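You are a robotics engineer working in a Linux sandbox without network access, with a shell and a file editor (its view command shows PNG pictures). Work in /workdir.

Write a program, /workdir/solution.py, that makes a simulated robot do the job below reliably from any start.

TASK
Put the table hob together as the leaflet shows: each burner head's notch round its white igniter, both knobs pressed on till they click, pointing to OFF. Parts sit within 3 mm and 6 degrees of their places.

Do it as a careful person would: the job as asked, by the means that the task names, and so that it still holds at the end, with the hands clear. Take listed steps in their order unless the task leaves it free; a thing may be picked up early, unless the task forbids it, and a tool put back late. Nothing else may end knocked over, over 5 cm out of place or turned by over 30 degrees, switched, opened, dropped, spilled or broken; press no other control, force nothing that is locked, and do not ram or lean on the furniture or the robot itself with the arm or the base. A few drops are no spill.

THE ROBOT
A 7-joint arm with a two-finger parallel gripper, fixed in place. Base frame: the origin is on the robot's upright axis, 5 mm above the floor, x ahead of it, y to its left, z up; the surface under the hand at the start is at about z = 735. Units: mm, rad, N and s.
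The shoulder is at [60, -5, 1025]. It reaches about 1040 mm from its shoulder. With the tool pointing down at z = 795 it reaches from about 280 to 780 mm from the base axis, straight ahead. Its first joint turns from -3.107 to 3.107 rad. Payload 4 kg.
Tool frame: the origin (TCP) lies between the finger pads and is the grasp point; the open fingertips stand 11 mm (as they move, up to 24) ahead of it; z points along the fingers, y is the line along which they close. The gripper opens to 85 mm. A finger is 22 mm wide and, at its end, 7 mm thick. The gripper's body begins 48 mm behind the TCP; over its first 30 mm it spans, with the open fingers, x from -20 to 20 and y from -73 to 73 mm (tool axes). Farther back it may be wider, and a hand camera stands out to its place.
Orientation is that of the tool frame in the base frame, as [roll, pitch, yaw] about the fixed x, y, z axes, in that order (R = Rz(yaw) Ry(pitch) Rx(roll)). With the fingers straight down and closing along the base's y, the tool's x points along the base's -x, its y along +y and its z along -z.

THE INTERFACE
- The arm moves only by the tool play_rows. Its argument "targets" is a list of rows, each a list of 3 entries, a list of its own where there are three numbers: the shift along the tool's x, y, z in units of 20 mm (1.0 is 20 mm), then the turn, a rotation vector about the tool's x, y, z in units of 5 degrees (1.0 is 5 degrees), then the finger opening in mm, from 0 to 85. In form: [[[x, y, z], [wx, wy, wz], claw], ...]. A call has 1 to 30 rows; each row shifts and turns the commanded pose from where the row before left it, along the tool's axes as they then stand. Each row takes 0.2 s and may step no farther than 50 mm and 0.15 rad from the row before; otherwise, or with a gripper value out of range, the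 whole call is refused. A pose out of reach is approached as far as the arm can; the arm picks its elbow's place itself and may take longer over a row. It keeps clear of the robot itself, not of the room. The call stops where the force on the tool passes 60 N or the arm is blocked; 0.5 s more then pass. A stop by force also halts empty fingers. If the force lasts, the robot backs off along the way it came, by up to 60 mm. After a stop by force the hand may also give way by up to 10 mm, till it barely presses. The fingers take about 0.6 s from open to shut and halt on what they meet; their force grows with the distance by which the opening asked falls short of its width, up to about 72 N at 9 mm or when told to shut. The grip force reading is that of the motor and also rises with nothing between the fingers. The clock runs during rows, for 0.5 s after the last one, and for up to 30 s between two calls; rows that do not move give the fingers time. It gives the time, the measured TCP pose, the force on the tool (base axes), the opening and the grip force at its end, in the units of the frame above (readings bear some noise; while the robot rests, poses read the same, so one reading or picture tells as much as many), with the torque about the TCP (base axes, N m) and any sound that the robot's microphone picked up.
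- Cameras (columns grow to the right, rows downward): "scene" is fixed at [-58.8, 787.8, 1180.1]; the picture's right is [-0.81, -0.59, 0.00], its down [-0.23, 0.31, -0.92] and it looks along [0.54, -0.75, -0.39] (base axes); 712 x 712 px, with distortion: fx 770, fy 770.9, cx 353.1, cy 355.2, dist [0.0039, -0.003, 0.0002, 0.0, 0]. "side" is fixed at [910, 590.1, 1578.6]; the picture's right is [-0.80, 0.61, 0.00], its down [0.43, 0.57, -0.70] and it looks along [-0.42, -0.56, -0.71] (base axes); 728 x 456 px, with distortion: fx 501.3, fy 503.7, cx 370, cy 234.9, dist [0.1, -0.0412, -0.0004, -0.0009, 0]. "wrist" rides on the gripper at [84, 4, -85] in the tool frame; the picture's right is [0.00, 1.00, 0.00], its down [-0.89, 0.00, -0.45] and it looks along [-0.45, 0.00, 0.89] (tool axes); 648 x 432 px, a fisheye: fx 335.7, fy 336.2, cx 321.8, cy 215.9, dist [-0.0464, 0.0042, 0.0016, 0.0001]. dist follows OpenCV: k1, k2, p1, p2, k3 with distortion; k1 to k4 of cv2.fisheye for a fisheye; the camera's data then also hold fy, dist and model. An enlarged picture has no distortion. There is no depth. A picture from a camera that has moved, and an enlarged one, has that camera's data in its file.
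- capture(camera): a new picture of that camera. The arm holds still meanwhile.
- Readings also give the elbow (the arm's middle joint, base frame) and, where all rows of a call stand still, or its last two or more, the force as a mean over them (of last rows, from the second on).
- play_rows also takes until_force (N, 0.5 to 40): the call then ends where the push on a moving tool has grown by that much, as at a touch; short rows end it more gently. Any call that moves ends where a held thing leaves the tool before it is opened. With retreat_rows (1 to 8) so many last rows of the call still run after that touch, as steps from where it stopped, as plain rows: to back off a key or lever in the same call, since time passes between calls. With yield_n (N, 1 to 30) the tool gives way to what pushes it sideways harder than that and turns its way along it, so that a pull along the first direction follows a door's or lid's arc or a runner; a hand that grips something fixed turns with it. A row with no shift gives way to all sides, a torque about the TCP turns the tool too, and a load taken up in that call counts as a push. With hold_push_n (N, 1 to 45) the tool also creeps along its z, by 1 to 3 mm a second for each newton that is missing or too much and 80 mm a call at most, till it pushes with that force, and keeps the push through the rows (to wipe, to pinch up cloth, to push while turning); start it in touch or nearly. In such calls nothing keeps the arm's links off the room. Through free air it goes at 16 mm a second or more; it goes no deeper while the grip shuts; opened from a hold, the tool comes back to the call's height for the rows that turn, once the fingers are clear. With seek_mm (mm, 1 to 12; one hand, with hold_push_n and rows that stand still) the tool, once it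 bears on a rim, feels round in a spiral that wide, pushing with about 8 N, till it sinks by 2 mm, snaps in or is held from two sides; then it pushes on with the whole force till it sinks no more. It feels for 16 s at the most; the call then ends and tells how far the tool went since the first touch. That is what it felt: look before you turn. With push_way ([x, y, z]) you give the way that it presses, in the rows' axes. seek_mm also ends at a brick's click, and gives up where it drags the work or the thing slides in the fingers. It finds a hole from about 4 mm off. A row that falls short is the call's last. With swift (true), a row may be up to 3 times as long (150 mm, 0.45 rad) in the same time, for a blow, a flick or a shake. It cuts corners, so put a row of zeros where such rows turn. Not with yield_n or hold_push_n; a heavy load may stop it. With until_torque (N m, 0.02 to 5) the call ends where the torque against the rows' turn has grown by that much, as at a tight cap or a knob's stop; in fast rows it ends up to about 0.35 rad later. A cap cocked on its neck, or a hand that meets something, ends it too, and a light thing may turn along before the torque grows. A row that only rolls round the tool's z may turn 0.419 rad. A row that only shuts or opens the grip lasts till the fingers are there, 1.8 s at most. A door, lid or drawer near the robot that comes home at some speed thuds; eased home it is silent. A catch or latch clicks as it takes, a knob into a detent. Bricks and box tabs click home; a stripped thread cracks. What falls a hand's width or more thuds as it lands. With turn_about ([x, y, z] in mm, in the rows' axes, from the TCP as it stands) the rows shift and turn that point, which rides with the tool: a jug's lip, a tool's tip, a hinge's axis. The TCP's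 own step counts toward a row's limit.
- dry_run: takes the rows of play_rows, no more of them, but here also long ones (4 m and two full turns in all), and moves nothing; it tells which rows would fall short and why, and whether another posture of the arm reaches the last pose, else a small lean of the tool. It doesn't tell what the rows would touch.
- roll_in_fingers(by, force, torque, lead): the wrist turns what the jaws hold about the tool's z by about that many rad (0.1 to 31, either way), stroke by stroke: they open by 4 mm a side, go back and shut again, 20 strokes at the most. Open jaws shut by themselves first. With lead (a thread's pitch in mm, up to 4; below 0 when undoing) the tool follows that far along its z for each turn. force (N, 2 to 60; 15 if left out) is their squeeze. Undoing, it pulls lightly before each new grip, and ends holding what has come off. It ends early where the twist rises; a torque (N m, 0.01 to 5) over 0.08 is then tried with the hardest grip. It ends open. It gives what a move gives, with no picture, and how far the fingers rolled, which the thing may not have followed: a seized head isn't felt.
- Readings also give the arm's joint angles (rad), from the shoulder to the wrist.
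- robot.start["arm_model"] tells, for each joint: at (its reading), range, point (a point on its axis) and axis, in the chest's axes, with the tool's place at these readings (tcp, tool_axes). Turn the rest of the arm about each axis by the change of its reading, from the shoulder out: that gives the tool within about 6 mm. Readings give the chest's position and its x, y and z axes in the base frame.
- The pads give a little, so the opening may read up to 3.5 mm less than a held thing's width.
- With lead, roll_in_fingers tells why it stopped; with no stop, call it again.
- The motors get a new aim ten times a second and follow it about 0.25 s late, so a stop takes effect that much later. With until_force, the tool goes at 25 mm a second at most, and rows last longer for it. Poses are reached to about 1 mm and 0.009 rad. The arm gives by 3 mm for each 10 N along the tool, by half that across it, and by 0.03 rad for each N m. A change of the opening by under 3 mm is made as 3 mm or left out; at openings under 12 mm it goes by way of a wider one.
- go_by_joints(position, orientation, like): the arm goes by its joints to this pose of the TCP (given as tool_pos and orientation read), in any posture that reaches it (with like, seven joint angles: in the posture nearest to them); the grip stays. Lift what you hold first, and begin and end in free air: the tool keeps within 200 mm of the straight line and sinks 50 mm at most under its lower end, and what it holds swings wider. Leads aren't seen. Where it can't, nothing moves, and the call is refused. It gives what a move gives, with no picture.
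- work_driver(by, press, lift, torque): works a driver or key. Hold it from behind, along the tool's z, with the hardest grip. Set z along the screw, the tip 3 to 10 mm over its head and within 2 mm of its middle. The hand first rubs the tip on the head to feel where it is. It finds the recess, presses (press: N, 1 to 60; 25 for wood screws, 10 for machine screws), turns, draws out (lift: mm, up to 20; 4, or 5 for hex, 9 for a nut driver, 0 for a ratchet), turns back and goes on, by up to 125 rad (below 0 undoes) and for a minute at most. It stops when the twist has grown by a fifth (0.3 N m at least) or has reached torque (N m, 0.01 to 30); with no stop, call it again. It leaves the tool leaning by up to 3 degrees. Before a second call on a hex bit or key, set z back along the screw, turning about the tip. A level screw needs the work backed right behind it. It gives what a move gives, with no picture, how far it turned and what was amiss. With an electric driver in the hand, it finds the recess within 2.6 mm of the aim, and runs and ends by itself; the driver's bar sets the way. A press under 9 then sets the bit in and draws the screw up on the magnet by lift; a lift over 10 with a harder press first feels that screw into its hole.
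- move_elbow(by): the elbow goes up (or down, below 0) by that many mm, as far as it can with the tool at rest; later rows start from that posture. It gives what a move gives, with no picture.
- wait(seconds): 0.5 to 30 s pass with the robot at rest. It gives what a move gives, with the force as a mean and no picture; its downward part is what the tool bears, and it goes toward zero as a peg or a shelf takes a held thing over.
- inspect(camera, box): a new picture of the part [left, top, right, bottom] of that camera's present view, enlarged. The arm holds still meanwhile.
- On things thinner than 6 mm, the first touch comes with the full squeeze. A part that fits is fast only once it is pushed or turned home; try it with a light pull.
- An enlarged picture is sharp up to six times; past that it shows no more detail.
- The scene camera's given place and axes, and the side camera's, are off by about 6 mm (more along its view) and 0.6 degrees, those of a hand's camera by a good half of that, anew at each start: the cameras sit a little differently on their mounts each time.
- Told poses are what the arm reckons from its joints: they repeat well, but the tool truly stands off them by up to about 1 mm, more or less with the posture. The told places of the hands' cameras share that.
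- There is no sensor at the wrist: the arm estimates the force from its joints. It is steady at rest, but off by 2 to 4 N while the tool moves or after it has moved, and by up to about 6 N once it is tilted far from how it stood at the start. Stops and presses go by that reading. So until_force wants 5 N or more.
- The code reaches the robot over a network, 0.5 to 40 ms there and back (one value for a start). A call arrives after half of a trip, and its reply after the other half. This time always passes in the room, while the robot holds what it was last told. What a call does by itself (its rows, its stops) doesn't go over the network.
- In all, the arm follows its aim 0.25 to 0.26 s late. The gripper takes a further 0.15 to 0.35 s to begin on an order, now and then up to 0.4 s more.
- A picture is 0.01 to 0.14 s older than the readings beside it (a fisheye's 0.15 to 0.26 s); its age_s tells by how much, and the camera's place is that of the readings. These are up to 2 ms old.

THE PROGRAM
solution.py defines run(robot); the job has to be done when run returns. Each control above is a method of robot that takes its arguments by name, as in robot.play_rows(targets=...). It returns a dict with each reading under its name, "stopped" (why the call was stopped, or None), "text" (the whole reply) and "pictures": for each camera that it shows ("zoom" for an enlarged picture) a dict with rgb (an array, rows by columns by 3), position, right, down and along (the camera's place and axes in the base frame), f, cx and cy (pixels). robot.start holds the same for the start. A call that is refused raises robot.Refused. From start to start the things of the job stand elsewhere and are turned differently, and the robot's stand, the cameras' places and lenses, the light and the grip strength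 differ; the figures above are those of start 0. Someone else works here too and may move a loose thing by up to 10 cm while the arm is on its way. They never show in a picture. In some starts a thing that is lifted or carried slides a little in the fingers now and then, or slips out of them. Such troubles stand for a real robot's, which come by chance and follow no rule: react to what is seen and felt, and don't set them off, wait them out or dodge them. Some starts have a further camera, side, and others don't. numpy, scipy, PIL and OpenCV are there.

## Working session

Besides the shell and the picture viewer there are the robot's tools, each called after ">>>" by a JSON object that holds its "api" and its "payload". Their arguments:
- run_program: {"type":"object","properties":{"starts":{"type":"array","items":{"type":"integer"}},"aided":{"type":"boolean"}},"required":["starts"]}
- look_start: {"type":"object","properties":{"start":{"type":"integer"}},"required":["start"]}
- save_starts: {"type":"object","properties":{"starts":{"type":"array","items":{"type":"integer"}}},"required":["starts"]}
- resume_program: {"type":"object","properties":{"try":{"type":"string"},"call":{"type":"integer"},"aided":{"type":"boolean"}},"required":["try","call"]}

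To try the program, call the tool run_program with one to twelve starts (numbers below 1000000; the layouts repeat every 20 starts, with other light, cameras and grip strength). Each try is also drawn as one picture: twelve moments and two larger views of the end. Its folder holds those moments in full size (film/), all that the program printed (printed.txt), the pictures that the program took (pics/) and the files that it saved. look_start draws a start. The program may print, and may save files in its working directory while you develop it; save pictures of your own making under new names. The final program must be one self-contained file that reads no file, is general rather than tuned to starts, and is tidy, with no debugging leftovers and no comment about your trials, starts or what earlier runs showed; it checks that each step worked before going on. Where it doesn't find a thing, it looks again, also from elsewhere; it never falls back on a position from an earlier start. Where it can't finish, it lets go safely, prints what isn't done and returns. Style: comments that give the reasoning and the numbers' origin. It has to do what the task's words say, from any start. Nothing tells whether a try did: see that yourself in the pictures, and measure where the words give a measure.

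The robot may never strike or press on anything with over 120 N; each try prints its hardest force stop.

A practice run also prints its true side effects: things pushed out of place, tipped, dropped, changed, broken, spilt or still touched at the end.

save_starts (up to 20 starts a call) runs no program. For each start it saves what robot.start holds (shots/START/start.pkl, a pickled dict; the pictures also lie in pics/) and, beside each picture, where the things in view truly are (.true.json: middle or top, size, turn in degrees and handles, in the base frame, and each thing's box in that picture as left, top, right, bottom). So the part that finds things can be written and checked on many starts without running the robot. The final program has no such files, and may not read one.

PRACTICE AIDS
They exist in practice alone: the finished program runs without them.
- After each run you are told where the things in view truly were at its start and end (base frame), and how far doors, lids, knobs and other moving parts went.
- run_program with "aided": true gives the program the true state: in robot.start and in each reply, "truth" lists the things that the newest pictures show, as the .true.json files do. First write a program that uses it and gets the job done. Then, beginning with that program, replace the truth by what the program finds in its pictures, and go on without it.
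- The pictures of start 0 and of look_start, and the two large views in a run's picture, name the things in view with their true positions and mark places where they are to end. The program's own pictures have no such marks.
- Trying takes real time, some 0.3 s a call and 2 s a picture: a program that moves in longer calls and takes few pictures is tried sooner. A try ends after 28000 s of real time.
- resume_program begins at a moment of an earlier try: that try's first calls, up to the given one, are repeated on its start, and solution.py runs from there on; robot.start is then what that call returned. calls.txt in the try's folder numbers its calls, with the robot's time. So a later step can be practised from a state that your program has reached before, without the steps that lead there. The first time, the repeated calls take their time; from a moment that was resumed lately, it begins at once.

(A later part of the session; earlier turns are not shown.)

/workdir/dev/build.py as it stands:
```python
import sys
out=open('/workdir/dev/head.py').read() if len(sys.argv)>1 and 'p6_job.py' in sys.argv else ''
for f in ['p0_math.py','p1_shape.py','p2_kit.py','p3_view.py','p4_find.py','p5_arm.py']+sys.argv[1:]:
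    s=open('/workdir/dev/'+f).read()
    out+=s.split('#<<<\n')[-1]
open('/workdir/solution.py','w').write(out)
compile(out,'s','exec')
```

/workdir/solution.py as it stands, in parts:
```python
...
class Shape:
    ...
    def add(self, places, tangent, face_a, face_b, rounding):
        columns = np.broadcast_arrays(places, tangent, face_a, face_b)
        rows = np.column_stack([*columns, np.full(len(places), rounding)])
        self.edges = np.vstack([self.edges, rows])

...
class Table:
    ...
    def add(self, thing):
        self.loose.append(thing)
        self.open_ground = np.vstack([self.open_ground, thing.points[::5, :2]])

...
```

```bash
cd /workdir; awk 'length>110{print FILENAME": "FNR": "length}' solution.py; python3 -m pyflakes solution.py 2>&1 | head; python3 - <<'E'
import ast,re
src=open('/workdir/solution.py').read()
t=ast.parse(src)
names=set()
for n in ast.walk(t):
    if isinstance(n,(ast.FunctionDef,ast.ClassDef)): names.add(n.name)
for n in t.body:
    if isinstance(n,ast.Assign):
        for x in ast.walk(n):
            if isinstance(x,ast.Name) and isinstance(x.ctx,ast.Store): names.add(x.id)
print([n for n in names if len(re.findall(r'\b'+n+r'\b',src))<2])
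E
grep -n "open(\|pickle\|truth\|imwrite\|save" solution.py; cp solution.py dev/final_a.py
```

```text
python3.13: No module named pyflakes
[]
```

>>> {"api": "run_program", "payload": {"starts": [80,81,82,83,84,85,86,87,88,89]}}

```text
start 80: the program ran to its end; ended at 929 s after 565 calls; force stops 0; side effects: none; picture: runs/020_start80/film.png
truly, at the start (base frame, mm): table hob middle [451.0, -24.0, 773.0], turned -74.0 degrees; drip dish middle [341.0, 349.0, 751.0], turned 176.0 degrees; large burner head middle [529.0, 224.0, 756.0], turned -141.0 degrees; large burner cap middle [461.0, 237.0, 749.0], turned 108.0 degrees; pan support middle [536.0, 404.0, 770.0], turned -132.0 degrees; drip dish middle [388.0, -435.0, 751.0], turned 163.0 degrees; small burner head middle [733.0, -307.0, 747.0], turned -117.0 degrees; small burner cap middle [473.0, -300.0, 749.0], turned 91.0 degrees; pan support middle [563.0, -433.0, 770.0], turned 125.0 degrees; hob knob middle [321.0, 184.0, 755.0], turned 147.0 degrees; hob knob middle [367.0, -292.0, 755.0], turned 54.0 degrees; parts board middle [492.0, -353.0, 739.0], turned -81.0 degrees
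truly, at the end (base frame, mm): table hob middle [451.0, -24.0, 773.0], turned -74.0 degrees; drip dish middle [445.0, 59.0, 796.0], turned 147.0 degrees; large burner head middle [446.0, 59.0, 808.0], turned -74.0 degrees; large burner cap middle [445.0, 59.0, 820.0], turned 78.0 degrees; pan support middle [445.0, 58.0, 815.0], turned -74.0 degrees; drip dish middle [489.0, -99.0, 796.0], turned -180.0 degrees; small burner head middle [490.0, -98.0, 808.0], turned -79.0 degrees; small burner cap middle [490.0, -99.0, 820.0], turned 107.0 degrees; pan support middle [490.0, -98.0, 815.0], turned 106.0 degrees; hob knob middle [359.0, -12.0, 803.0], turned -74.0 degrees; hob knob middle [379.0, -83.0, 803.0], turned -74.0 degrees
The hob is put together.

start 81: the program ran to its end; ended at 880 s after 542 calls; force stops 0; side effects: none; picture: runs/020_start81/film.png
truly, at the start (base frame, mm): table hob middle [502.0, 255.0, 783.0], turned -45.0 degrees; drip dish middle [118.0, 489.0, 756.0], turned 164.0 degrees; large burner head middle [349.0, 540.0, 762.0], turned -44.0 degrees; large burner cap middle [299.0, 431.0, 754.0], turned -143.0 degrees; pan support middle [254.0, 642.0, 776.0], turned 75.0 degrees; drip dish middle [721.0, -143.0, 756.0], turned -161.0 degrees; small burner head middle [696.0, 119.0, 762.0], turned -61.0 degrees; small burner cap middle [546.0, -59.0, 754.0], turned -162.0 degrees; pan support middle [792.0, 15.0, 778.0], turned -165.0 degrees; hob knob middle [192.0, 328.0, 761.0], turned -173.0 degrees; hob knob middle [648.0, 39.0, 761.0], turned 76.0 degrees; parts board middle [242.0, 473.0, 744.0], turned -46.0 degrees
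truly, at the end (base frame, mm): table hob middle [502.0, 255.0, 783.0], turned -45.0 degrees; drip dish middle [448.0, 334.0, 810.0], turned 120.0 degrees; large burner head middle [448.0, 334.0, 825.0], turned -45.0 degrees; large burner cap middle [448.0, 334.0, 838.0], turned 173.0 degrees; pan support middle [448.0, 335.0, 833.0], turned -44.0 degrees; drip dish middle [583.0, 203.0, 810.0], turned -117.0 degrees; small burner head middle [583.0, 202.0, 825.0], turned -44.0 degrees; small burner cap middle [583.0, 202.0, 838.0], turned -116.0 degrees; pan support middle [582.0, 203.0, 833.0], turned -135.0 degrees; hob knob middle [401.0, 214.0, 819.0], turned -45.0 degrees; hob knob middle [462.0, 153.0, 819.0], turned -45.0 degrees; table hob leaflet middle [738.0, 414.0, 863.0], turned -44.0 degrees
The hob is put together.

start 82: the program ran to its end; ended at 1008 s after 608 calls; force stops 0; side effects: none; picture: runs/020_start82/film.png
truly, at the start (base frame, mm): table hob middle [426.0, 311.0, 790.0], turned -53.0 degrees; drip dish middle [35.0, 542.0, 765.0], turned 28.0 degrees; large burner head middle [309.0, 565.0, 770.0], turned 163.0 degrees; large burner cap middle [205.0, 477.0, 763.0], turned 159.0 degrees; pan support middle [211.0, 699.0, 783.0], turned 62.0 degrees; drip dish middle [670.0, -75.0, 765.0], turned -123.0 degrees; small burner head middle [691.0, 229.0, 770.0], turned -68.0 degrees; small burner cap middle [517.0, 21.0, 761.0], turned -3.0 degrees; pan support middle [797.0, 78.0, 785.0], turned -94.0 degrees; hob knob middle [174.0, 415.0, 770.0], turned 168.0 degrees; hob knob middle [609.0, 72.0, 770.0], turned -12.0 degrees; parts board middle [173.0, 544.0, 753.0], turned -53.0 degrees
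truly, at the end (base frame, mm): table hob middle [426.0, 311.0, 790.0], turned -53.0 degrees; drip dish middle [388.0, 391.0, 814.0], turned -26.0 degrees; large burner head middle [387.0, 390.0, 828.0], turned -53.0 degrees; large burner cap middle [387.0, 390.0, 840.0], turned 150.0 degrees; pan support middle [386.0, 391.0, 835.0], turned 37.0 degrees; drip dish middle [493.0, 252.0, 814.0], turned -85.0 degrees; small burner head middle [493.0, 253.0, 828.0], turned -53.0 degrees; small burner cap middle [492.0, 252.0, 840.0], turned 81.0 degrees; pan support middle [493.0, 253.0, 835.0], turned -143.0 degrees; hob knob middle [329.0, 286.0, 822.0], turned -53.0 degrees; hob knob middle [377.0, 224.0, 822.0], turned -53.0 degrees
left pan support: the arm was stopped (stopped in row 5: the held thing left the tool; the commanded pose is now the measured one)
The hob is put together.

start 83: the program ran to its end; ended at 875 s after 552 calls; force stops 0; side effects: none; picture: runs/020_start83/film.png
truly, at the start (base frame, mm): table hob middle [498.0, 136.0, 788.0], turned -48.0 degrees; drip dish middle [197.0, 371.0, 765.0], turned -82.0 degrees; large burner head middle [443.0, 424.0, 770.0], turned -6.0 degrees; large burner cap middle [355.0, 367.0, 763.0], turned -108.0 degrees; pan support middle [303.0, 534.0, 785.0], turned -102.0 degrees; drip dish middle [664.0, -240.0, 765.0], turned 100.0 degrees; small burner head middle [720.0, 7.0, 770.0], turned -84.0 degrees; small burner cap middle [626.0, -97.0, 763.0], turned 142.0 degrees; pan support middle [833.0, -106.0, 785.0], turned -92.0 degrees; hob knob middle [260.0, 201.0, 761.0], turned 25.0 degrees; hob knob middle [614.0, -147.0, 770.0], turned -111.0 degrees
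truly, at the end (base frame, mm): table hob middle [498.0, 136.0, 788.0], turned -48.0 degrees; drip dish middle [454.0, 212.0, 813.0], turned -130.0 degrees; large burner head middle [454.0, 212.0, 826.0], turned -48.0 degrees; large burner cap middle [454.0, 212.0, 839.0], turned -111.0 degrees; pan support middle [454.0, 213.0, 833.0], turned 132.0 degrees; drip dish middle [569.0, 84.0, 813.0], turned 95.0 degrees; small burner head middle [569.0, 84.0, 826.0], turned -48.0 degrees; small burner cap middle [568.0, 85.0, 839.0], turned 48.0 degrees; pan support middle [568.0, 85.0, 833.0], turned 42.0 degrees; hob knob middle [404.0, 105.0, 821.0], turned -49.0 degrees; hob knob middle [457.0, 47.0, 821.0], turned -48.0 degrees
The hob is put together.

start 84: the program ran to its end; ended at 952 s after 604 calls; force stops 0; side effects: none; picture: runs/020_start84/film.png
truly, at the start (base frame, mm): table hob middle [496.0, 302.0, 784.0], turned -47.0 degrees; drip dish middle [117.0, 499.0, 757.0], turned 30.0 degrees; large burner head middle [378.0, 612.0, 763.0], turned -147.0 degrees; large burner cap middle [301.0, 511.0, 756.0], turned 137.0 degrees; pan support middle [197.0, 693.0, 779.0], turned 45.0 degrees; drip dish middle [741.0, -38.0, 757.0], turned 148.0 degrees; small burner head middle [755.0, 133.0, 763.0], turned -93.0 degrees; small burner cap middle [557.0, 9.0, 756.0], turned -71.0 degrees; pan support middle [905.0, 84.0, 778.0], turned 44.0 degrees; hob knob middle [191.0, 417.0, 763.0], turned -10.0 degrees; hob knob middle [565.0, 66.0, 763.0], turned 157.0 degrees
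truly, at the end (base frame, mm): table hob middle [496.0, 302.0, 784.0], turned -47.0 degrees; drip dish middle [447.0, 380.0, 809.0], turned -17.0 degrees; large burner head middle [447.0, 380.0, 823.0], turned -47.0 degrees; large burner cap middle [447.0, 380.0, 836.0], turned 135.0 degrees; pan support middle [447.0, 380.0, 831.0], turned 43.0 degrees; drip dish middle [572.0, 248.0, 809.0], turned 147.0 degrees; small burner head middle [572.0, 248.0, 823.0], turned -47.0 degrees; small burner cap middle [572.0, 249.0, 836.0], turned -163.0 degrees; pan support middle [572.0, 249.0, 831.0], turned 133.0 degrees; hob knob middle [398.0, 266.0, 818.0], turned -47.0 degrees; hob knob middle [455.0, 206.0, 818.0], turned -47.0 degrees
The hob is put together.

start 85: the program ran to its end; ended at 903 s after 563 calls; force stops 0; side effects: none; picture: runs/020_start85/film.png
truly, at the start (base frame, mm): table hob middle [459.0, 218.0, 786.0], turned -46.0 degrees; drip dish middle [113.0, 493.0, 761.0], turned -15.0 degrees; large burner head middle [391.0, 523.0, 767.0], turned 20.0 degrees; large burner cap middle [294.0, 418.0, 759.0], turned -2.0 degrees; pan support middle [273.0, 645.0, 782.0], turned -37.0 degrees; drip dish middle [659.0, -191.0, 761.0], turned 34.0 degrees; small burner head middle [723.0, 138.0, 767.0], turned 69.0 degrees; small burner cap middle [576.0, 2.0, 759.0], turned -40.0 degrees; pan support middle [757.0, -23.0, 782.0], turned -18.0 degrees; hob knob middle [177.0, 364.0, 766.0], turned -119.0 degrees; hob knob middle [574.0, -152.0, 766.0], turned -41.0 degrees; parts board middle [672.0, -28.0, 749.0], turned -45.0 degrees
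truly, at the end (base frame, mm): table hob middle [459.0, 218.0, 786.0], turned -46.0 degrees; drip dish middle [410.0, 294.0, 811.0], turned -61.0 degrees; large burner head middle [410.0, 294.0, 825.0], turned -46.0 degrees; large burner cap middle [411.0, 294.0, 838.0], turned 86.0 degrees; pan support middle [410.0, 295.0, 832.0], turned -136.0 degrees; drip dish middle [532.0, 167.0, 811.0], turned 34.0 degrees; small burner head middle [533.0, 168.0, 825.0], turned -46.0 degrees; small burner cap middle [534.0, 168.0, 838.0], turned 4.0 degrees; pan support middle [533.0, 168.0, 832.0], turned -45.0 degrees; hob knob middle [364.0, 182.0, 820.0], turned -45.0 degrees; hob knob middle [420.0, 124.0, 820.0], turned -45.0 degrees
The hob is put together.

start 86: the program ran to its end; ended at 952 s after 582 calls; force stops 0; side effects: none; picture: runs/020_start86/film.png
truly, at the start (base frame, mm): table hob middle [522.0, -24.0, 785.0], turned -105.0 degrees; drip dish middle [489.0, 349.0, 762.0], turned 70.0 degrees; large burner head middle [688.0, 220.0, 767.0], turned 158.0 degrees; large burner cap middle [554.0, 236.0, 760.0], turned 4.0 degrees; pan support middle [628.0, 367.0, 782.0], turned -143.0 degrees; drip dish middle [386.0, -395.0, 762.0], turned -52.0 degrees; small burner head middle [600.0, -332.0, 767.0], turned 147.0 degrees; small burner cap middle [532.0, -295.0, 760.0], turned -164.0 degrees; pan support middle [646.0, -490.0, 779.0], turned 75.0 degrees; hob knob middle [412.0, 255.0, 767.0], turned -139.0 degrees; hob knob middle [397.0, -291.0, 767.0], turned 159.0 degrees; parts board middle [503.0, -372.0, 751.0], turned -97.0 degrees; table hob leaflet middle [860.0, -80.0, 875.0], turned -87.0 degrees
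truly, at the end (base frame, mm): table hob middle [522.0, -24.0, 785.0], turned -105.0 degrees; drip dish middle [561.0, 51.0, 809.0], turned 55.0 degrees; large burner head middle [561.0, 51.0, 821.0], turned -106.0 degrees; large burner cap middle [561.0, 51.0, 833.0], turned -101.0 degrees; pan support middle [561.0, 51.0, 828.0], turned 165.0 degrees; drip dish middle [518.0, -107.0, 809.0], turned -22.0 degrees; small burner head middle [517.0, -108.0, 821.0], turned -105.0 degrees; small burner cap middle [516.0, -108.0, 833.0], turned -135.0 degrees; pan support middle [518.0, -107.0, 828.0], turned 165.0 degrees; hob knob middle [448.0, 35.0, 816.0], turned -105.0 degrees; hob knob middle [429.0, -37.0, 816.0], turned -105.0 degrees
right knob: the part is no longer where it was
The hob is put together.

start 87: the program ran to its end; ended at 1168 s after 726 calls; force stops 0; side effects: none; picture: runs/020_start87/film.png
truly, at the start (base frame, mm): table hob middle [442.0, 319.0, 789.0], turned -40.0 degrees; drip dish middle [32.0, 544.0, 764.0], turned 97.0 degrees; large burner head middle [322.0, 608.0, 770.0], turned -103.0 degrees; large burner cap middle [288.0, 509.0, 763.0], turned -131.0 degrees; pan support middle [213.0, 655.0, 785.0], turned 164.0 degrees; drip dish middle [697.0, -55.0, 765.0], turned -179.0 degrees; small burner head middle [697.0, 257.0, 770.0], turned 19.0 degrees; small burner cap middle [529.0, 29.0, 763.0], turned 109.0 degrees; pan support middle [850.0, 123.0, 783.0], turned 112.0 degrees; hob knob middle [170.0, 434.0, 770.0], turned -62.0 degrees; hob knob middle [785.0, 37.0, 770.0], turned 84.0 degrees; parts board middle [206.0, 567.0, 754.0], turned -42.0 degrees
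truly, at the end (base frame, mm): table hob middle [442.0, 319.0, 789.0], turned -40.0 degrees; drip dish middle [389.0, 386.0, 813.0], turned 101.0 degrees; large burner head middle [389.0, 387.0, 826.0], turned -40.0 degrees; large burner cap middle [389.0, 386.0, 838.0], turned -126.0 degrees; pan support middle [388.0, 386.0, 833.0], turned 50.0 degrees; drip dish middle [519.0, 278.0, 813.0], turned -174.0 degrees; small burner head middle [518.0, 278.0, 826.0], turned -40.0 degrees; small burner cap middle [518.0, 279.0, 838.0], turned 174.0 degrees; pan support middle [519.0, 277.0, 833.0], turned -130.0 degrees; hob knob middle [356.0, 275.0, 821.0], turned -40.0 degrees; hob knob middle [415.0, 226.0, 821.0], turned -40.0 degrees
large burner cap: the arm was stopped (stopped in row 4: the held thing left the tool; the commanded pose is now the measured one)
small burner cap: the arm was stopped (stopped in row 8: the held thing left the tool; the commanded pose is now the measured one)
The hob is put together.

start 88: the program ran to its end; ended at 1030 s after 624 calls; force stops 0; side effects: none; picture: runs/020_start88/film.png
truly, at the start (base frame, mm): table hob middle [505.0, 105.0, 769.0], turned -57.0 degrees; drip dish middle [184.0, 508.0, 745.0], turned -149.0 degrees; large burner head middle [509.0, 460.0, 743.0], turned -160.0 degrees; large burner cap middle [299.0, 362.0, 744.0], turned 33.0 degrees; pan support middle [356.0, 599.0, 764.0], turned -167.0 degrees; drip dish middle [706.0, -286.0, 745.0], turned -86.0 degrees; small burner head middle [766.0, -34.0, 751.0], turned 92.0 degrees; small burner cap middle [592.0, -199.0, 744.0], turned -39.0 degrees; pan support middle [871.0, -124.0, 764.0], turned -122.0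 degrees; hob knob middle [239.0, 306.0, 750.0], turned 10.0 degrees; hob knob middle [573.0, -132.0, 750.0], turned -118.0 degrees; parts board middle [723.0, -147.0, 734.0], turned -54.0 degrees
truly, at the end (base frame, mm): table hob middle [505.0, 105.0, 769.0], turned -57.0 degrees; drip dish middle [474.0, 187.0, 793.0], turned 151.0 degrees; large burner head middle [474.0, 186.0, 806.0], turned -57.0 degrees; large burner cap middle [475.0, 185.0, 818.0], turned 21.0 degrees; pan support middle [474.0, 187.0, 813.0], turned 123.0 degrees; drip dish middle [566.0, 43.0, 793.0], turned -101.0 degrees; small burner head middle [567.0, 43.0, 806.0], turned -57.0 degrees; small burner cap middle [567.0, 43.0, 818.0], turned 85.0 degrees; pan support middle [566.0, 44.0, 813.0], turned -57.0 degrees; hob knob middle [452.0, 24.0, 801.0], turned -57.0 degrees; hob knob middle [410.0, 89.0, 801.0], turned -56.0 degrees
large burner head: the arm was stopped (stopped in row 6: the held thing left the tool; the commanded pose is now the measured one)
The hob is put together.

start 89: the program ran to its end; ended at 849 s after 541 calls; force stops 0; side effects: none; picture: runs/020_start89/film.png
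truly, at the start (base frame, mm): table hob middle [544.0, 108.0, 773.0], turned -62.0 degrees; drip dish middle [220.0, 370.0, 747.0], turned 178.0 degrees; large burner head middle [472.0, 390.0, 753.0], turned 68.0 degrees; large burner cap middle [363.0, 318.0, 745.0], turned -86.0 degrees; pan support middle [385.0, 545.0, 766.0], turned -170.0 degrees; drip dish middle [654.0, -339.0, 747.0], turned -18.0 degrees; small burner head middle [758.0, -83.0, 753.0], turned 34.0 degrees; small burner cap middle [577.0, -216.0, 745.0], turned 47.0 degrees; pan support middle [821.0, -205.0, 769.0], turned -179.0 degrees; hob knob middle [255.0, 218.0, 752.0], turned 2.0 degrees; hob knob middle [610.0, -137.0, 752.0], turned 174.0 degrees; parts board middle [333.0, 385.0, 735.0], turned -59.0 degrees
truly, at the end (base frame, mm): table hob middle [544.0, 108.0, 773.0], turned -62.0 degrees; drip dish middle [518.0, 197.0, 799.0], turned 117.0 degrees; large burner head middle [517.0, 197.0, 813.0], turned -62.0 degrees; large burner cap middle [518.0, 197.0, 826.0], turned -148.0 degrees; pan support middle [520.0, 197.0, 821.0], turned 118.0 degrees; drip dish middle [603.0, 36.0, 799.0], turned 11.0 degrees; small burner head middle [603.0, 36.0, 813.0], turned -62.0 degrees; small burner cap middle [603.0, 35.0, 826.0], turned 30.0 degrees; pan support middle [603.0, 36.0, 821.0], turned -62.0 degrees; hob knob middle [439.0, 99.0, 807.0], turned -62.0 degrees; hob knob middle [478.0, 26.0, 807.0], turned -62.0 degrees
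The hob is put together.
```

View /workdir/runs/020_start80/film.png

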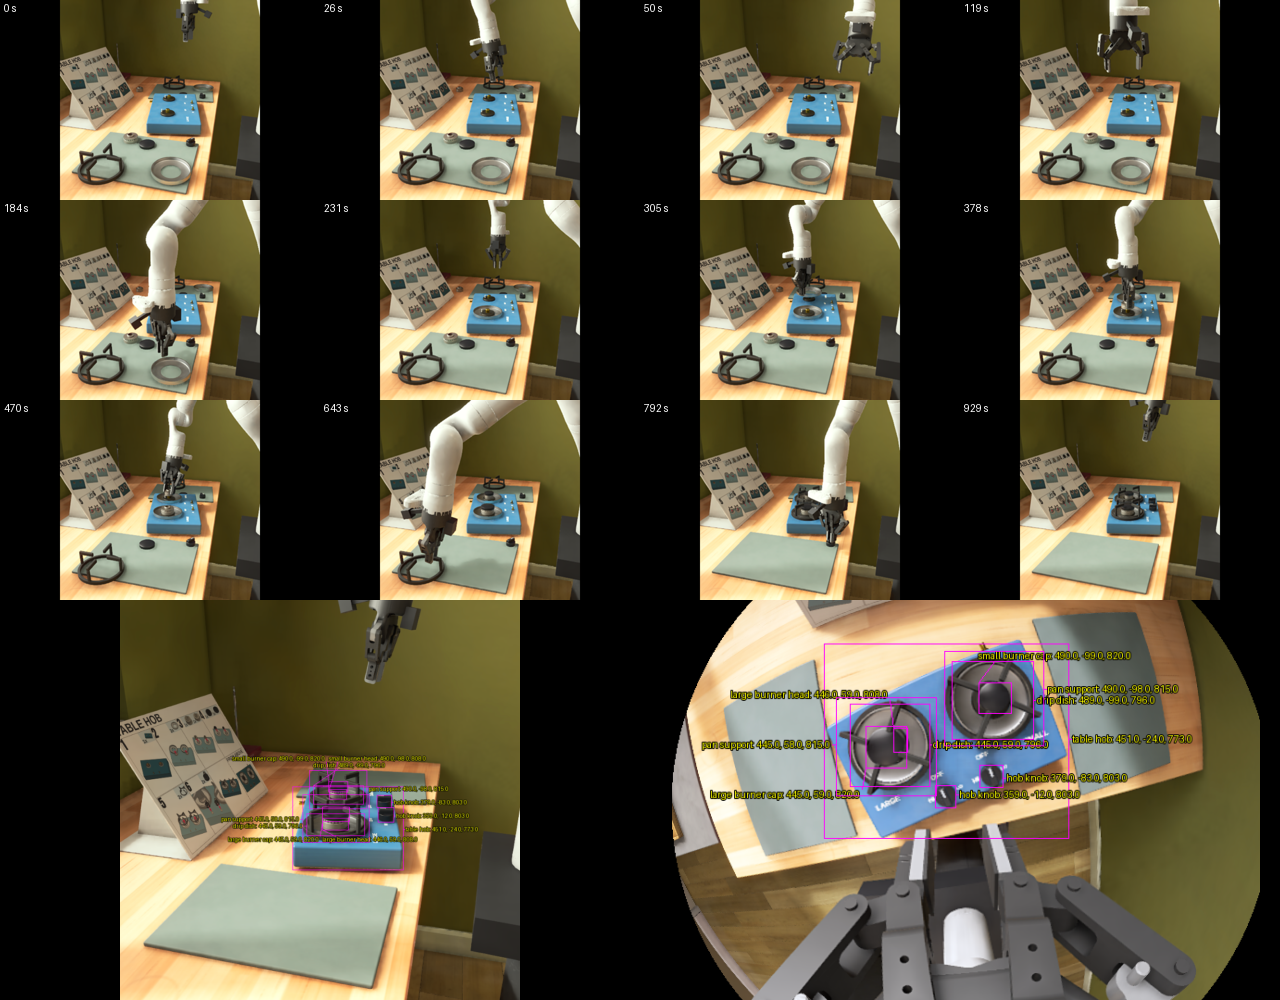

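```bash
cd /workdir/runs/020_start80; ls; ls pics | wc -l; ls pics | head -8; head -30 calls.txt; cat /workdir/dev/log.py; cat /workdir/dev/t27.py
```

```text
calls.txt
film
film.png
pics
printed.txt
solution.py
248
000_scene.json
000_scene.png
000_side.json
000_side.png
000_wrist.json
000_wrist.png
004_wrist.json
004_wrist.png
1 7.9 s go_by_joints
2 9.3 s wait
3 9.4 s capture
4 10.7 s play_rows
5 12.2 s wait
6 12.2 s inspect
7 12.3 s inspect
8 12.4 s inspect
9 14.2 s play_rows
10 15.6 s wait
11 15.7 s inspect
12 15.7 s inspect
13 15.8 s inspect
14 19.9 s play_rows
15 21.3 s wait
16 21.3 s inspect
17 21.4 s inspect
18 21.5 s inspect
19 24.7 s play_rows
20 26.2 s wait
21 26.2 s inspect
22 26.3 s inspect
23 26.4 s inspect
24 29.6 s play_rows
25 31.1 s wait
26 31.1 s inspect
27 31.2 s inspect
28 31.3 s inspect
29 34.5 s play_rows
30 36.0 s play_rows
#<<<


# ===== development logging (not part of the final program) =====
import time, traceback, pickle
np.set_printoptions(suppress=True, precision=1, linewidth=220)
_run = run; _F = None; _S = dict(truth=[], n=0, ims=[], views=[])
def L(*a): print(*a, file=_F, flush=True)
_NAMES = {DISH: 'drip dish', SUPPORT: 'pan support', KNOB: 'hob knob', LARGE_HEAD: 'large burner head', SMALL_HEAD: 'small burner head', LARGE_CAP: 'large burner cap', SMALL_CAP: 'small burner cap', HOB: 'table hob', FITTINGS: 'table hob'}
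def _d(A, B): return np.r_[(inv(B) @ A)[:3, 3], np.degrees(turn_of(inv(B) @ A))]
def _vs(th):
    if isinstance(th.shape, Assembly): th = Thing(HOB, th.T, th.scale)
    ts = [t for t in _S['truth'] if t['name'] == _NAMES[th.shape]]
    o = f'{_NAMES[th.shape]} {th.middle} y{np.degrees(yaw_of(th.T)):.0f} t{np.degrees(tilt_of(th.T)):.1f}'
    if ts:
        t = min(ts, key=lambda t: norm(th.middle - t['centre'])); o += f" | err {th.middle - t['centre']} y{t['yaw']} t{t['tilt']}"
    return o
def _draw(v, th, others, txt):
    im = cv2.resize(v.picture['rgb'][:, :, ::-1], (480, 480), interpolation=cv2.INTER_AREA); k = 480 / np.array(v.tone.shape[1::-1])
    m = Match(v, th, others, 0.35)
    if len(m.own):
        for p, q in zip(m.pixels, m.pull(np.zeros(len(m.own)))[1]):
            cv2.circle(im, tuple(int(a) for a in np.round(((p + .5) * k - .5) * 8)), 7, (0, 255, 0) if q > .4 else (0, 0, 255), -1, cv2.LINE_AA, 3)
    n = len(_S['ims']); _S['ims'].append(1); cv2.putText(im, f'{n} {txt}', (3, 15), 0, .5, (255, 0, 255), 1); cv2.imwrite(f'ov{n:03d}.jpg', im); return n
_agreement = agreement
def agreement(thing, views, others=(), blur=0.35):
    import sys
    a = _agreement(thing, views, others, blur); f = sys._getframe(1)
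    while f.f_code.co_name[0] == '<' and f.f_code.co_name != '<lambda>': f = f.f_back
    who = f.f_code.co_name
    if who not in ('<lambda>', 'scan', 'stray'):
        quiet = who in ('locate', 'refresh') and a > .5 and views[0].picture['f'] < 800 or who == 'measure_hob' and a > .5 or who == 'in_hand' and 'slid' in __import__('linecache').getline(f.f_code.co_filename, f.f_lineno)
        if not quiet: L(f'  see[{who}] ov{_draw(views[-1], thing, others, f"{who} {a:.2f}")} v{views[-1].n} a={a:.2f}', _vs(thing))
    return a
def _wrap(cls, name, post=None, pre=None):
    f = getattr(cls, name)
    def g(self, *a, **k):
        if pre: pre(self, *a, **k)
        r = f(self, *a, **k)
        if post: post(self, r, *a, **k)
        return r
    setattr(cls, name, g)
def _look(self, v, *a, **k):
    v.n = len(_S['views']); p = dict(v.picture, rgb=cv2.imencode('.jpg', v.picture['rgb'], [1, 97])[1], tool=self.T.copy(), width=self.width, cal=self.mount_error, truth=_S['truth']); _S['views'].append(p)
_wrap(Arm, 'look', _look)
_wrap(Arm, 'go', lambda s, r, goal, step=40, within=3, **k: (s.off(goal) > within) and L('    off', _d(s.T, goal), s.angles if s.off(goal) > 5 else ''))
_wrap(Table, 'add', lambda s, r, th: L('  add', _vs(th)))
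_wrap(Job, 'pick', pre=lambda s, seat: L(f'== {seat.name} call {_S["n"]} t={time.time() - _S["t0"]:.0f}'))
def _plan(s, r, part, seat):
    A = part.T @ r.hold; B = s.table.seat_pose(seat) @ spin(r.turn) @ r.hold
    L(f'  plan w{r.width:.0f} pitch {np.degrees(np.pi - tilt_of(r.hold)):.0f} roll {s.arm.posture(A)[6]:.1f} {s.arm.posture(B)[6]:.1f} strain {s.arm.strain(A):.1f} {s.arm.strain(B):.1f} crowd {s.crowding(A, r.width, part):.1f} {s.crowding(B, r.width, part):.1f}')
_wrap(Job, 'plan', _plan)
_wrap(Job, 'in_hand', lambda s, r, shape, plan: L('  slid(part frame)', _d(plan.hold @ inv(r.hold), np.eye(4))))
_wrap(Table, 'mark_fitted', lambda s, r, seat, views, w: L('  seated', r, seat.name, _d(s.fitted[seat].T, s.seat_pose(seat)) if r else ''))
_wrap(Job, 'hunt', pre=lambda s, shape: L(f'  HUNT v{len(_S["views"])} call {_S["n"]} t={time.time() - _S["t0"]:.0f}', s.last_seen), post=lambda s, r, shape: L('  FOUND', _vs(r), 'hobxyz', s.table.hob.to_own(r.middle)))
_wrap(Table, 'stray', lambda s, r, shape, *a: L('  STRAY', _vs(r) if r else None, 'TRUE', [(t['centre'], t['tilt']) for t in _S['truth'] if t['name'] == _NAMES[shape]]))
def _pt(s, r, part):
    A, B, w = r
    L(f'  TURN w{w:.0f} t={time.time() - _S["t0"]:.0f} pitch {np.degrees(np.arcsin(A[2, 0])):.0f} {np.degrees(np.arcsin(B[2, 0])):.0f} tilt {np.degrees(tilt_of(B @ inv(A) @ part.T)):.0f} strain {s.arm.strain(A):.1f} {s.arm.strain(B):.1f} crowd {s.crowding(A, w, part):.1f} {s.crowding(B, w, part):.1f}', s.arm.posture(A), s.arm.posture(B))
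_wrap(Job, 'plan_turning', _pt)
_wrap(Job, 'carry', lambda s, r, plan, seat: L('  goal shift', (r[1] - s.table.seat_pose(seat))[:2, 3]))
_wrap(Table, 'follow_hob', lambda s, r, guess, *a: L('  hob moved', r, _d(s.hob.T, guess)))
_wrap(Job, 'lower', lambda s, r, goal: L('  lowered', _d(s.arm.T, goal)))
def run(robot):
    global _F
    _F = open('log.txt', 'w'); _S['t0'] = time.time()
    def mk(nm, f):
        def g(**k):
            r = f(**k); _S['n'] += 1
            if nm in ('inspect', 'capture'): _S['truth'] = r.get('truth', [])
            else:
                extra = {a: b for a, b in r.items() if a not in robot.start and a not in ('truth', 'mean force') and 'joints allow' not in a}
                tw = abs(r['joint angles'][2]) > 1
                if tw != _S.get('tw', False) or nm == 'go_by_joints': L(f'    #{_S["n"]} {nm} twist', r['joint angles'], r['tool_pos'])
                _S['tw'] = tw
                opts = {a: b for a, b in k.items() if a != 'targets'}
                w = abs(r['width'] - _S.get('w', 85)) > .6; _S['w'] = r['width']
                if r['stopped'] or extra or w or (nm == 'play_rows' and opts) or norm(r['ft_force']) > 7:
                    L(f'    #{_S["n"]} {nm} {opts} z={r["tool_pos"][2]} F={r["ft_force"]} w={r["width"]} g={r["finger_force"]}', r['stopped'] or '', extra or '')
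                if r['stopped'] or 'seek_mm' in opts: L('      TEXT', [l for l in r['text'].split('\n') if l.split(':')[0] not in r][:4].__repr__()[:500])
            return r
        return g
    for nm in ('inspect', 'capture', 'play_rows', 'wait', 'go_by_joints', 'move_elbow'): setattr(robot, nm, mk(nm, getattr(robot, nm)))
    import builtins
    globals()['print'] = lambda *a, **k: (builtins.print(*a, **k), k or builtins.print('!!', *a, file=_F))
    try: _run(robot)
    except Exception: print(traceback.format_exc())
    pickle.dump(_S['views'], open('v.pkl', 'wb')); L('end', time.time() - _S['t0'])
import re,glob,sys,numpy as np
np.set_printoptions(suppress=True,precision=1,linewidth=200,floatmode='fixed',sign=' ')
vec=lambda l,k=0:np.array(re.findall(r'\[([-\d., ]+)\]',l)[k].replace(',',' ').split(),float)
for d in sorted(glob.glob(f'/workdir/runs/{sys.argv[1]}_*')):
    for l in open(d+'/log.txt'):
        if l[:2]=='==': on='pan' in l
        if 'plan w' in l: pl=l.split()[3]
        if 'goal shift' in l: gs=vec(l)
        if 'see[in_hand' in l: ih=vec(l); tl=l.split(' t')[-1].split()[0]
        if 'slid' in l: sl=vec(l)
        if 'lowered' in l: lo=vec(l)
        if 'see[mark' in l: mk=vec(l)
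        if 'seated True' in l and on and 'pan' in l: print(d[-2:],pl.rjust(3),'shift',gs,'tilt',tl,'low',lo[:3],'moved',(mk-ih)[:2],'err',vec(l)[:2])
```

```bash
cd /workdir/runs/020_start80; awk '$2>395 && $2<490' calls.txt | grep -n "inspect\|capture" | awk '{print $1,$2}' | tr '\n' ';'; python3 - <<'E'
import cv2,numpy as np,glob
c=[l.split() for l in open('calls.txt')]
ns=[int(l[0]) for l in c if 400<float(l[1])<490 and l[3] in('inspect','capture')]
ims=[]
for n in ns:
    f=glob.glob(f'pics/{n+1:03d}_*.png')
    if f:
        im=cv2.resize(cv2.imread(f[0]),(400,400),interpolation=cv2.INTER_AREA); cv2.putText(im,str(n),(5,20),0,.7,(255,0,255),2); ims.append(im)
while len(ims)%4: ims.append(0*ims[0])
cv2.imwrite('/workdir/pics/o.jpg',np.vstack([np.hstack(ims[i:i+4]) for i in range(0,len(ims),4)]))
E
```

```text
3:216 396.9;9:222 404.2;10:223 404.4;17:230 424.8;28:241 447.8;34:247 456.6;35:248 457.1;36:249 457.2;39:252 460.9;53:266 479.2;59:272 488.4;60:273 488.5;
```

View /workdir/pics/o.jpg

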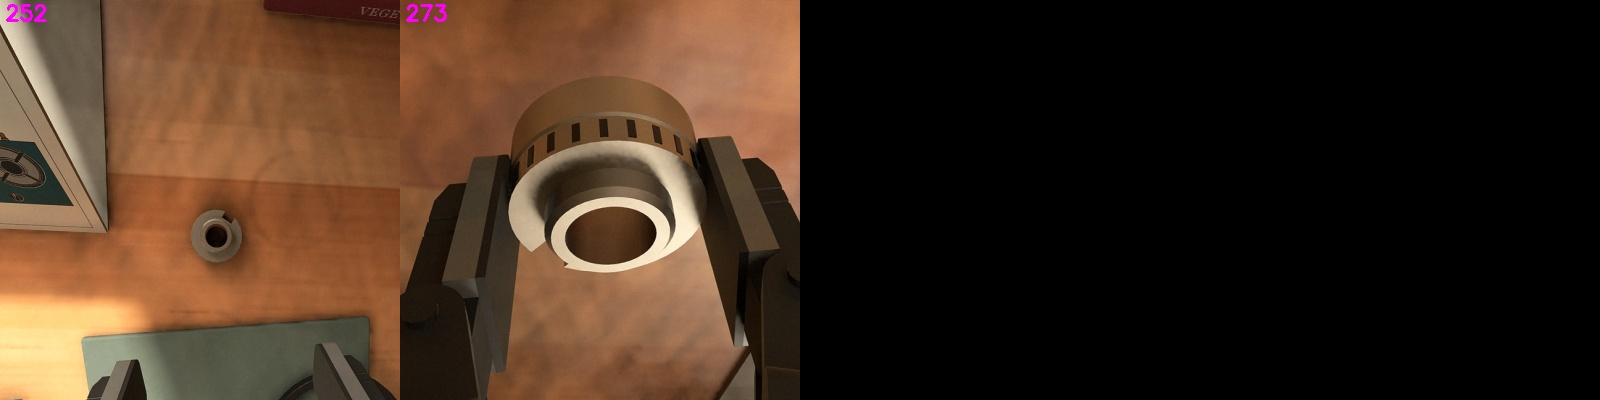

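```bash
cd /workdir/runs/020_start80; python3 - <<'E'
import cv2,numpy as np,glob
fs=[f for f in sorted(glob.glob('pics/*.png')) if 252<=int(f[5:8])<=320][:12]
ims=[]
for f in fs:
    im=cv2.resize(cv2.imread(f),(400,400),interpolation=cv2.INTER_AREA); cv2.putText(im,f[5:8],(5,20),0,.7,(255,0,255),2); ims.append(im)
while len(ims)%4: ims.append(0*ims[0])
cv2.imwrite('/workdir/pics/o.jpg',np.vstack([np.hstack(ims[i:i+4]) for i in range(0,len(ims),4)]))
E
```

```text
(no output)
```

View /workdir/pics/o.jpg

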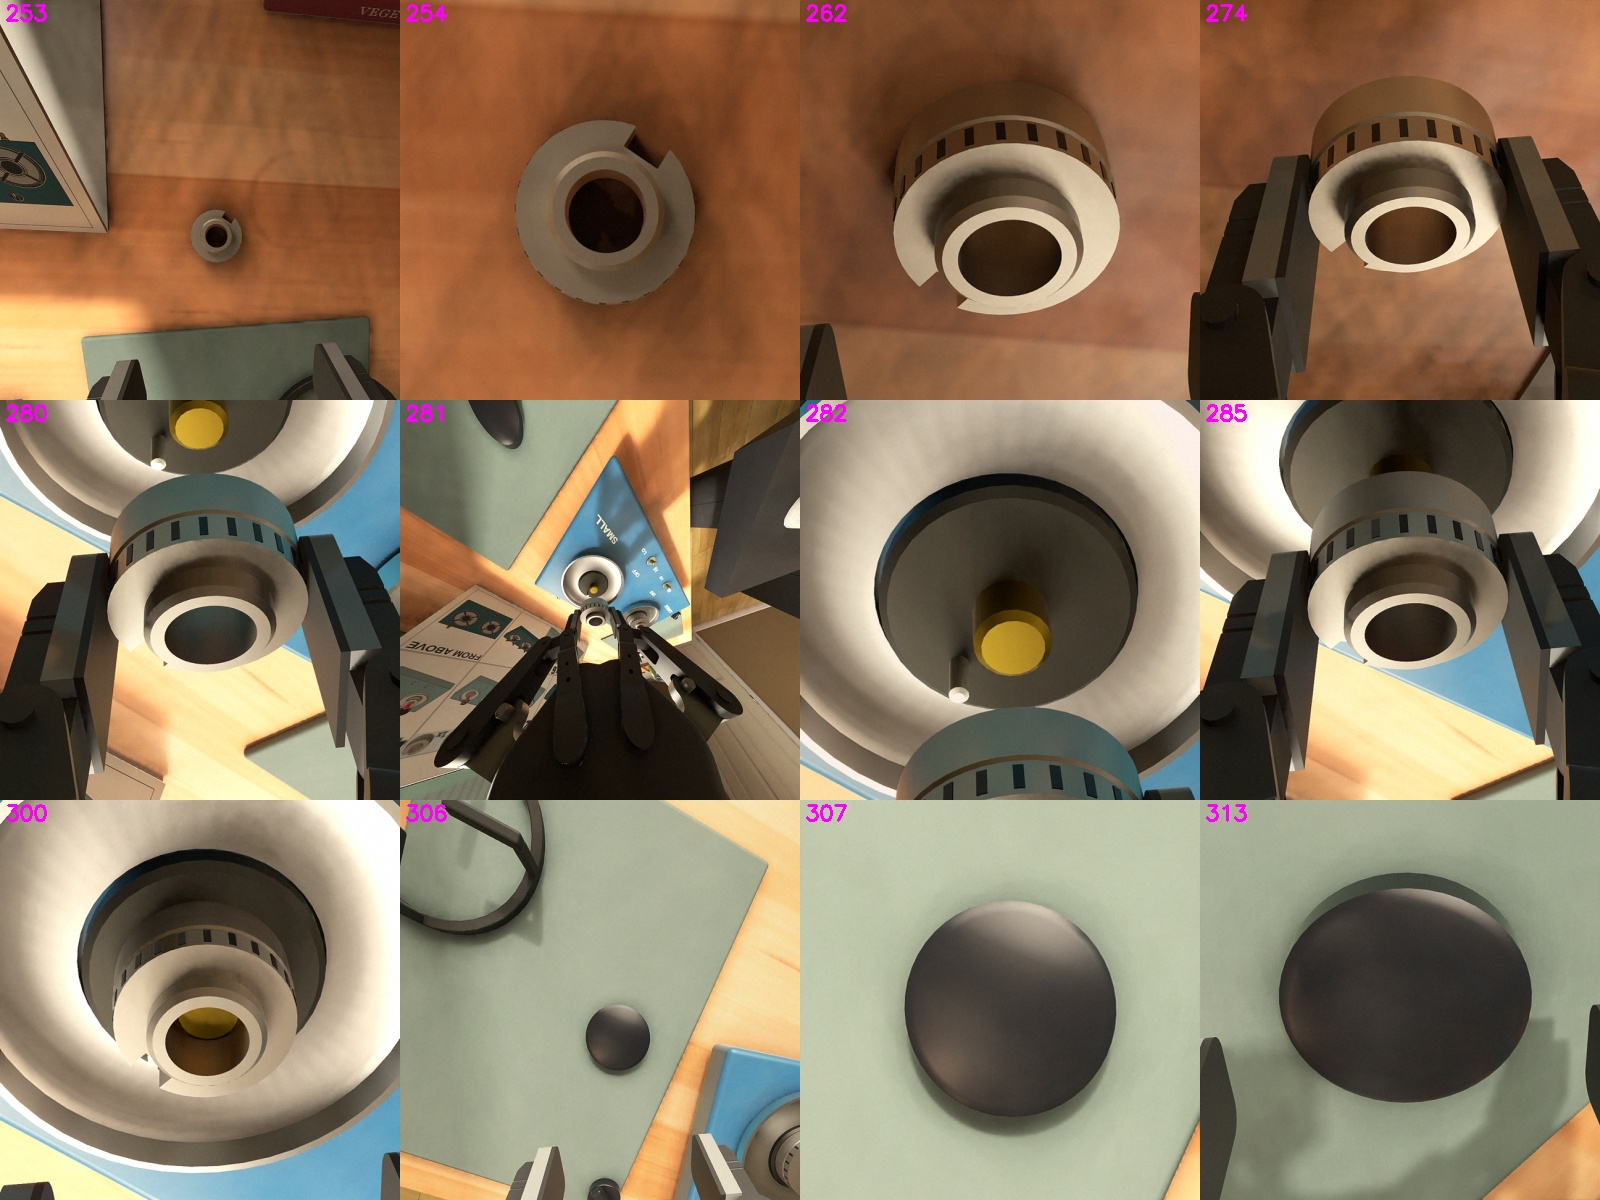

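```bash
cd /workdir/dev; python3 build.py p6_job.py log.py; sed -n 283,302p /workdir/runs/020_start80/calls.txt
```

```text
283 511.7 s play_rows
284 513.1 s wait
285 514.7 s play_rows
286 516.1 s wait
287 516.1 s inspect
288 517.7 s play_rows
289 518.8 s play_rows
290 520.7 s play_rows
291 522.2 s wait
292 522.2 s inspect
293 522.7 s inspect
294 522.8 s inspect
295 525.0 s play_rows
296 526.4 s wait
297 526.5 s inspect
298 527.8 s play_rows
299 529.2 s wait
300 530.0 s play_rows
301 531.4 s wait
302 532.1 s play_rows
```

>>> {"api": "run_program", "payload": {"starts": [80,89], "aided": true}}

```text
start 80: the program ran to its end; ended at 1258 s after 757 calls; force stops 1, the hardest at 60 N; side effects: none; picture: runs/021_start80/film.png
truly, at the start (base frame, mm): table hob middle [451.0, -24.0, 773.0], turned -74.0 degrees; drip dish middle [341.0, 349.0, 751.0], turned 176.0 degrees; large burner head middle [529.0, 224.0, 756.0], turned -141.0 degrees; large burner cap middle [461.0, 237.0, 749.0], turned 108.0 degrees; pan support middle [536.0, 404.0, 770.0], turned -132.0 degrees; drip dish middle [388.0, -435.0, 751.0], turned 163.0 degrees; small burner head middle [733.0, -307.0, 747.0], turned -117.0 degrees; small burner cap middle [473.0, -300.0, 749.0], turned 91.0 degrees; pan support middle [563.0, -433.0, 770.0], turned 125.0 degrees; hob knob middle [321.0, 184.0, 755.0], turned 147.0 degrees; hob knob middle [367.0, -292.0, 755.0], turned 54.0 degrees; parts board middle [492.0, -353.0, 739.0], turned -81.0 degrees
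truly, at the end (base frame, mm): table hob middle [451.0, -24.0, 773.0], turned -74.0 degrees; drip dish middle [446.0, 59.0, 796.0], turned 148.0 degrees; large burner head middle [445.0, 58.0, 808.0], turned -74.0 degrees; large burner cap middle [446.0, 58.0, 820.0], turned 78.0 degrees; pan support middle [445.0, 59.0, 815.0], turned -74.0 degrees; drip dish middle [490.0, -98.0, 796.0], turned 179.0 degrees; small burner head middle [489.0, -99.0, 808.0], turned -75.0 degrees; small burner cap middle [489.0, -99.0, 820.0], turned -175.0 degrees; pan support middle [490.0, -98.0, 815.0], turned 105.0 degrees; hob knob middle [359.0, -12.0, 803.0], turned -75.0 degrees; hob knob middle [379.0, -83.0, 803.0], turned -74.0 degrees
small burner cap: the arm was stopped (stopped in row 5: the held thing left the tool; the commanded pose is now the measured one)
small burner cap: the arm was stopped (stopped in row 1: the held thing left the tool; the commanded pose is now the measured one)
right knob: the grip is 13.6 mm wide, not 11.1
The hob is put together.

start 89: the program ran to its end; ended at 858 s after 531 calls; force stops 0; side effects: none; picture: runs/021_start89/film.png
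truly, at the start (base frame, mm): table hob middle [544.0, 108.0, 773.0], turned -62.0 degrees; drip dish middle [220.0, 370.0, 747.0], turned 178.0 degrees; large burner head middle [472.0, 390.0, 753.0], turned 68.0 degrees; large burner cap middle [363.0, 318.0, 745.0], turned -86.0 degrees; pan support middle [385.0, 545.0, 766.0], turned -170.0 degrees; drip dish middle [654.0, -339.0, 747.0], turned -18.0 degrees; small burner head middle [758.0, -83.0, 753.0], turned 34.0 degrees; small burner cap middle [577.0, -216.0, 745.0], turned 47.0 degrees; pan support middle [821.0, -205.0, 769.0], turned -179.0 degrees; hob knob middle [255.0, 218.0, 752.0], turned 2.0 degrees; hob knob middle [610.0, -137.0, 752.0], turned 174.0 degrees; parts board middle [333.0, 385.0, 735.0], turned -59.0 degrees
truly, at the end (base frame, mm): table hob middle [544.0, 108.0, 773.0], turned -62.0 degrees; drip dish middle [518.0, 197.0, 799.0], turned 117.0 degrees; large burner head middle [517.0, 197.0, 813.0], turned -62.0 degrees; large burner cap middle [517.0, 196.0, 826.0], turned -103.0 degrees; pan support middle [519.0, 198.0, 821.0], turned 118.0 degrees; drip dish middle [603.0, 36.0, 799.0], turned 11.0 degrees; small burner head middle [603.0, 36.0, 813.0], turned -61.0 degrees; small burner cap middle [603.0, 36.0, 826.0], turned 120.0 degrees; pan support middle [603.0, 36.0, 821.0], turned -62.0 degrees; hob knob middle [439.0, 99.0, 807.0], turned -62.0 degrees; hob knob middle [478.0, 26.0, 807.0], turned -62.0 degrees
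left drip dish: the part is no longer where it was
The hob is put together.
```

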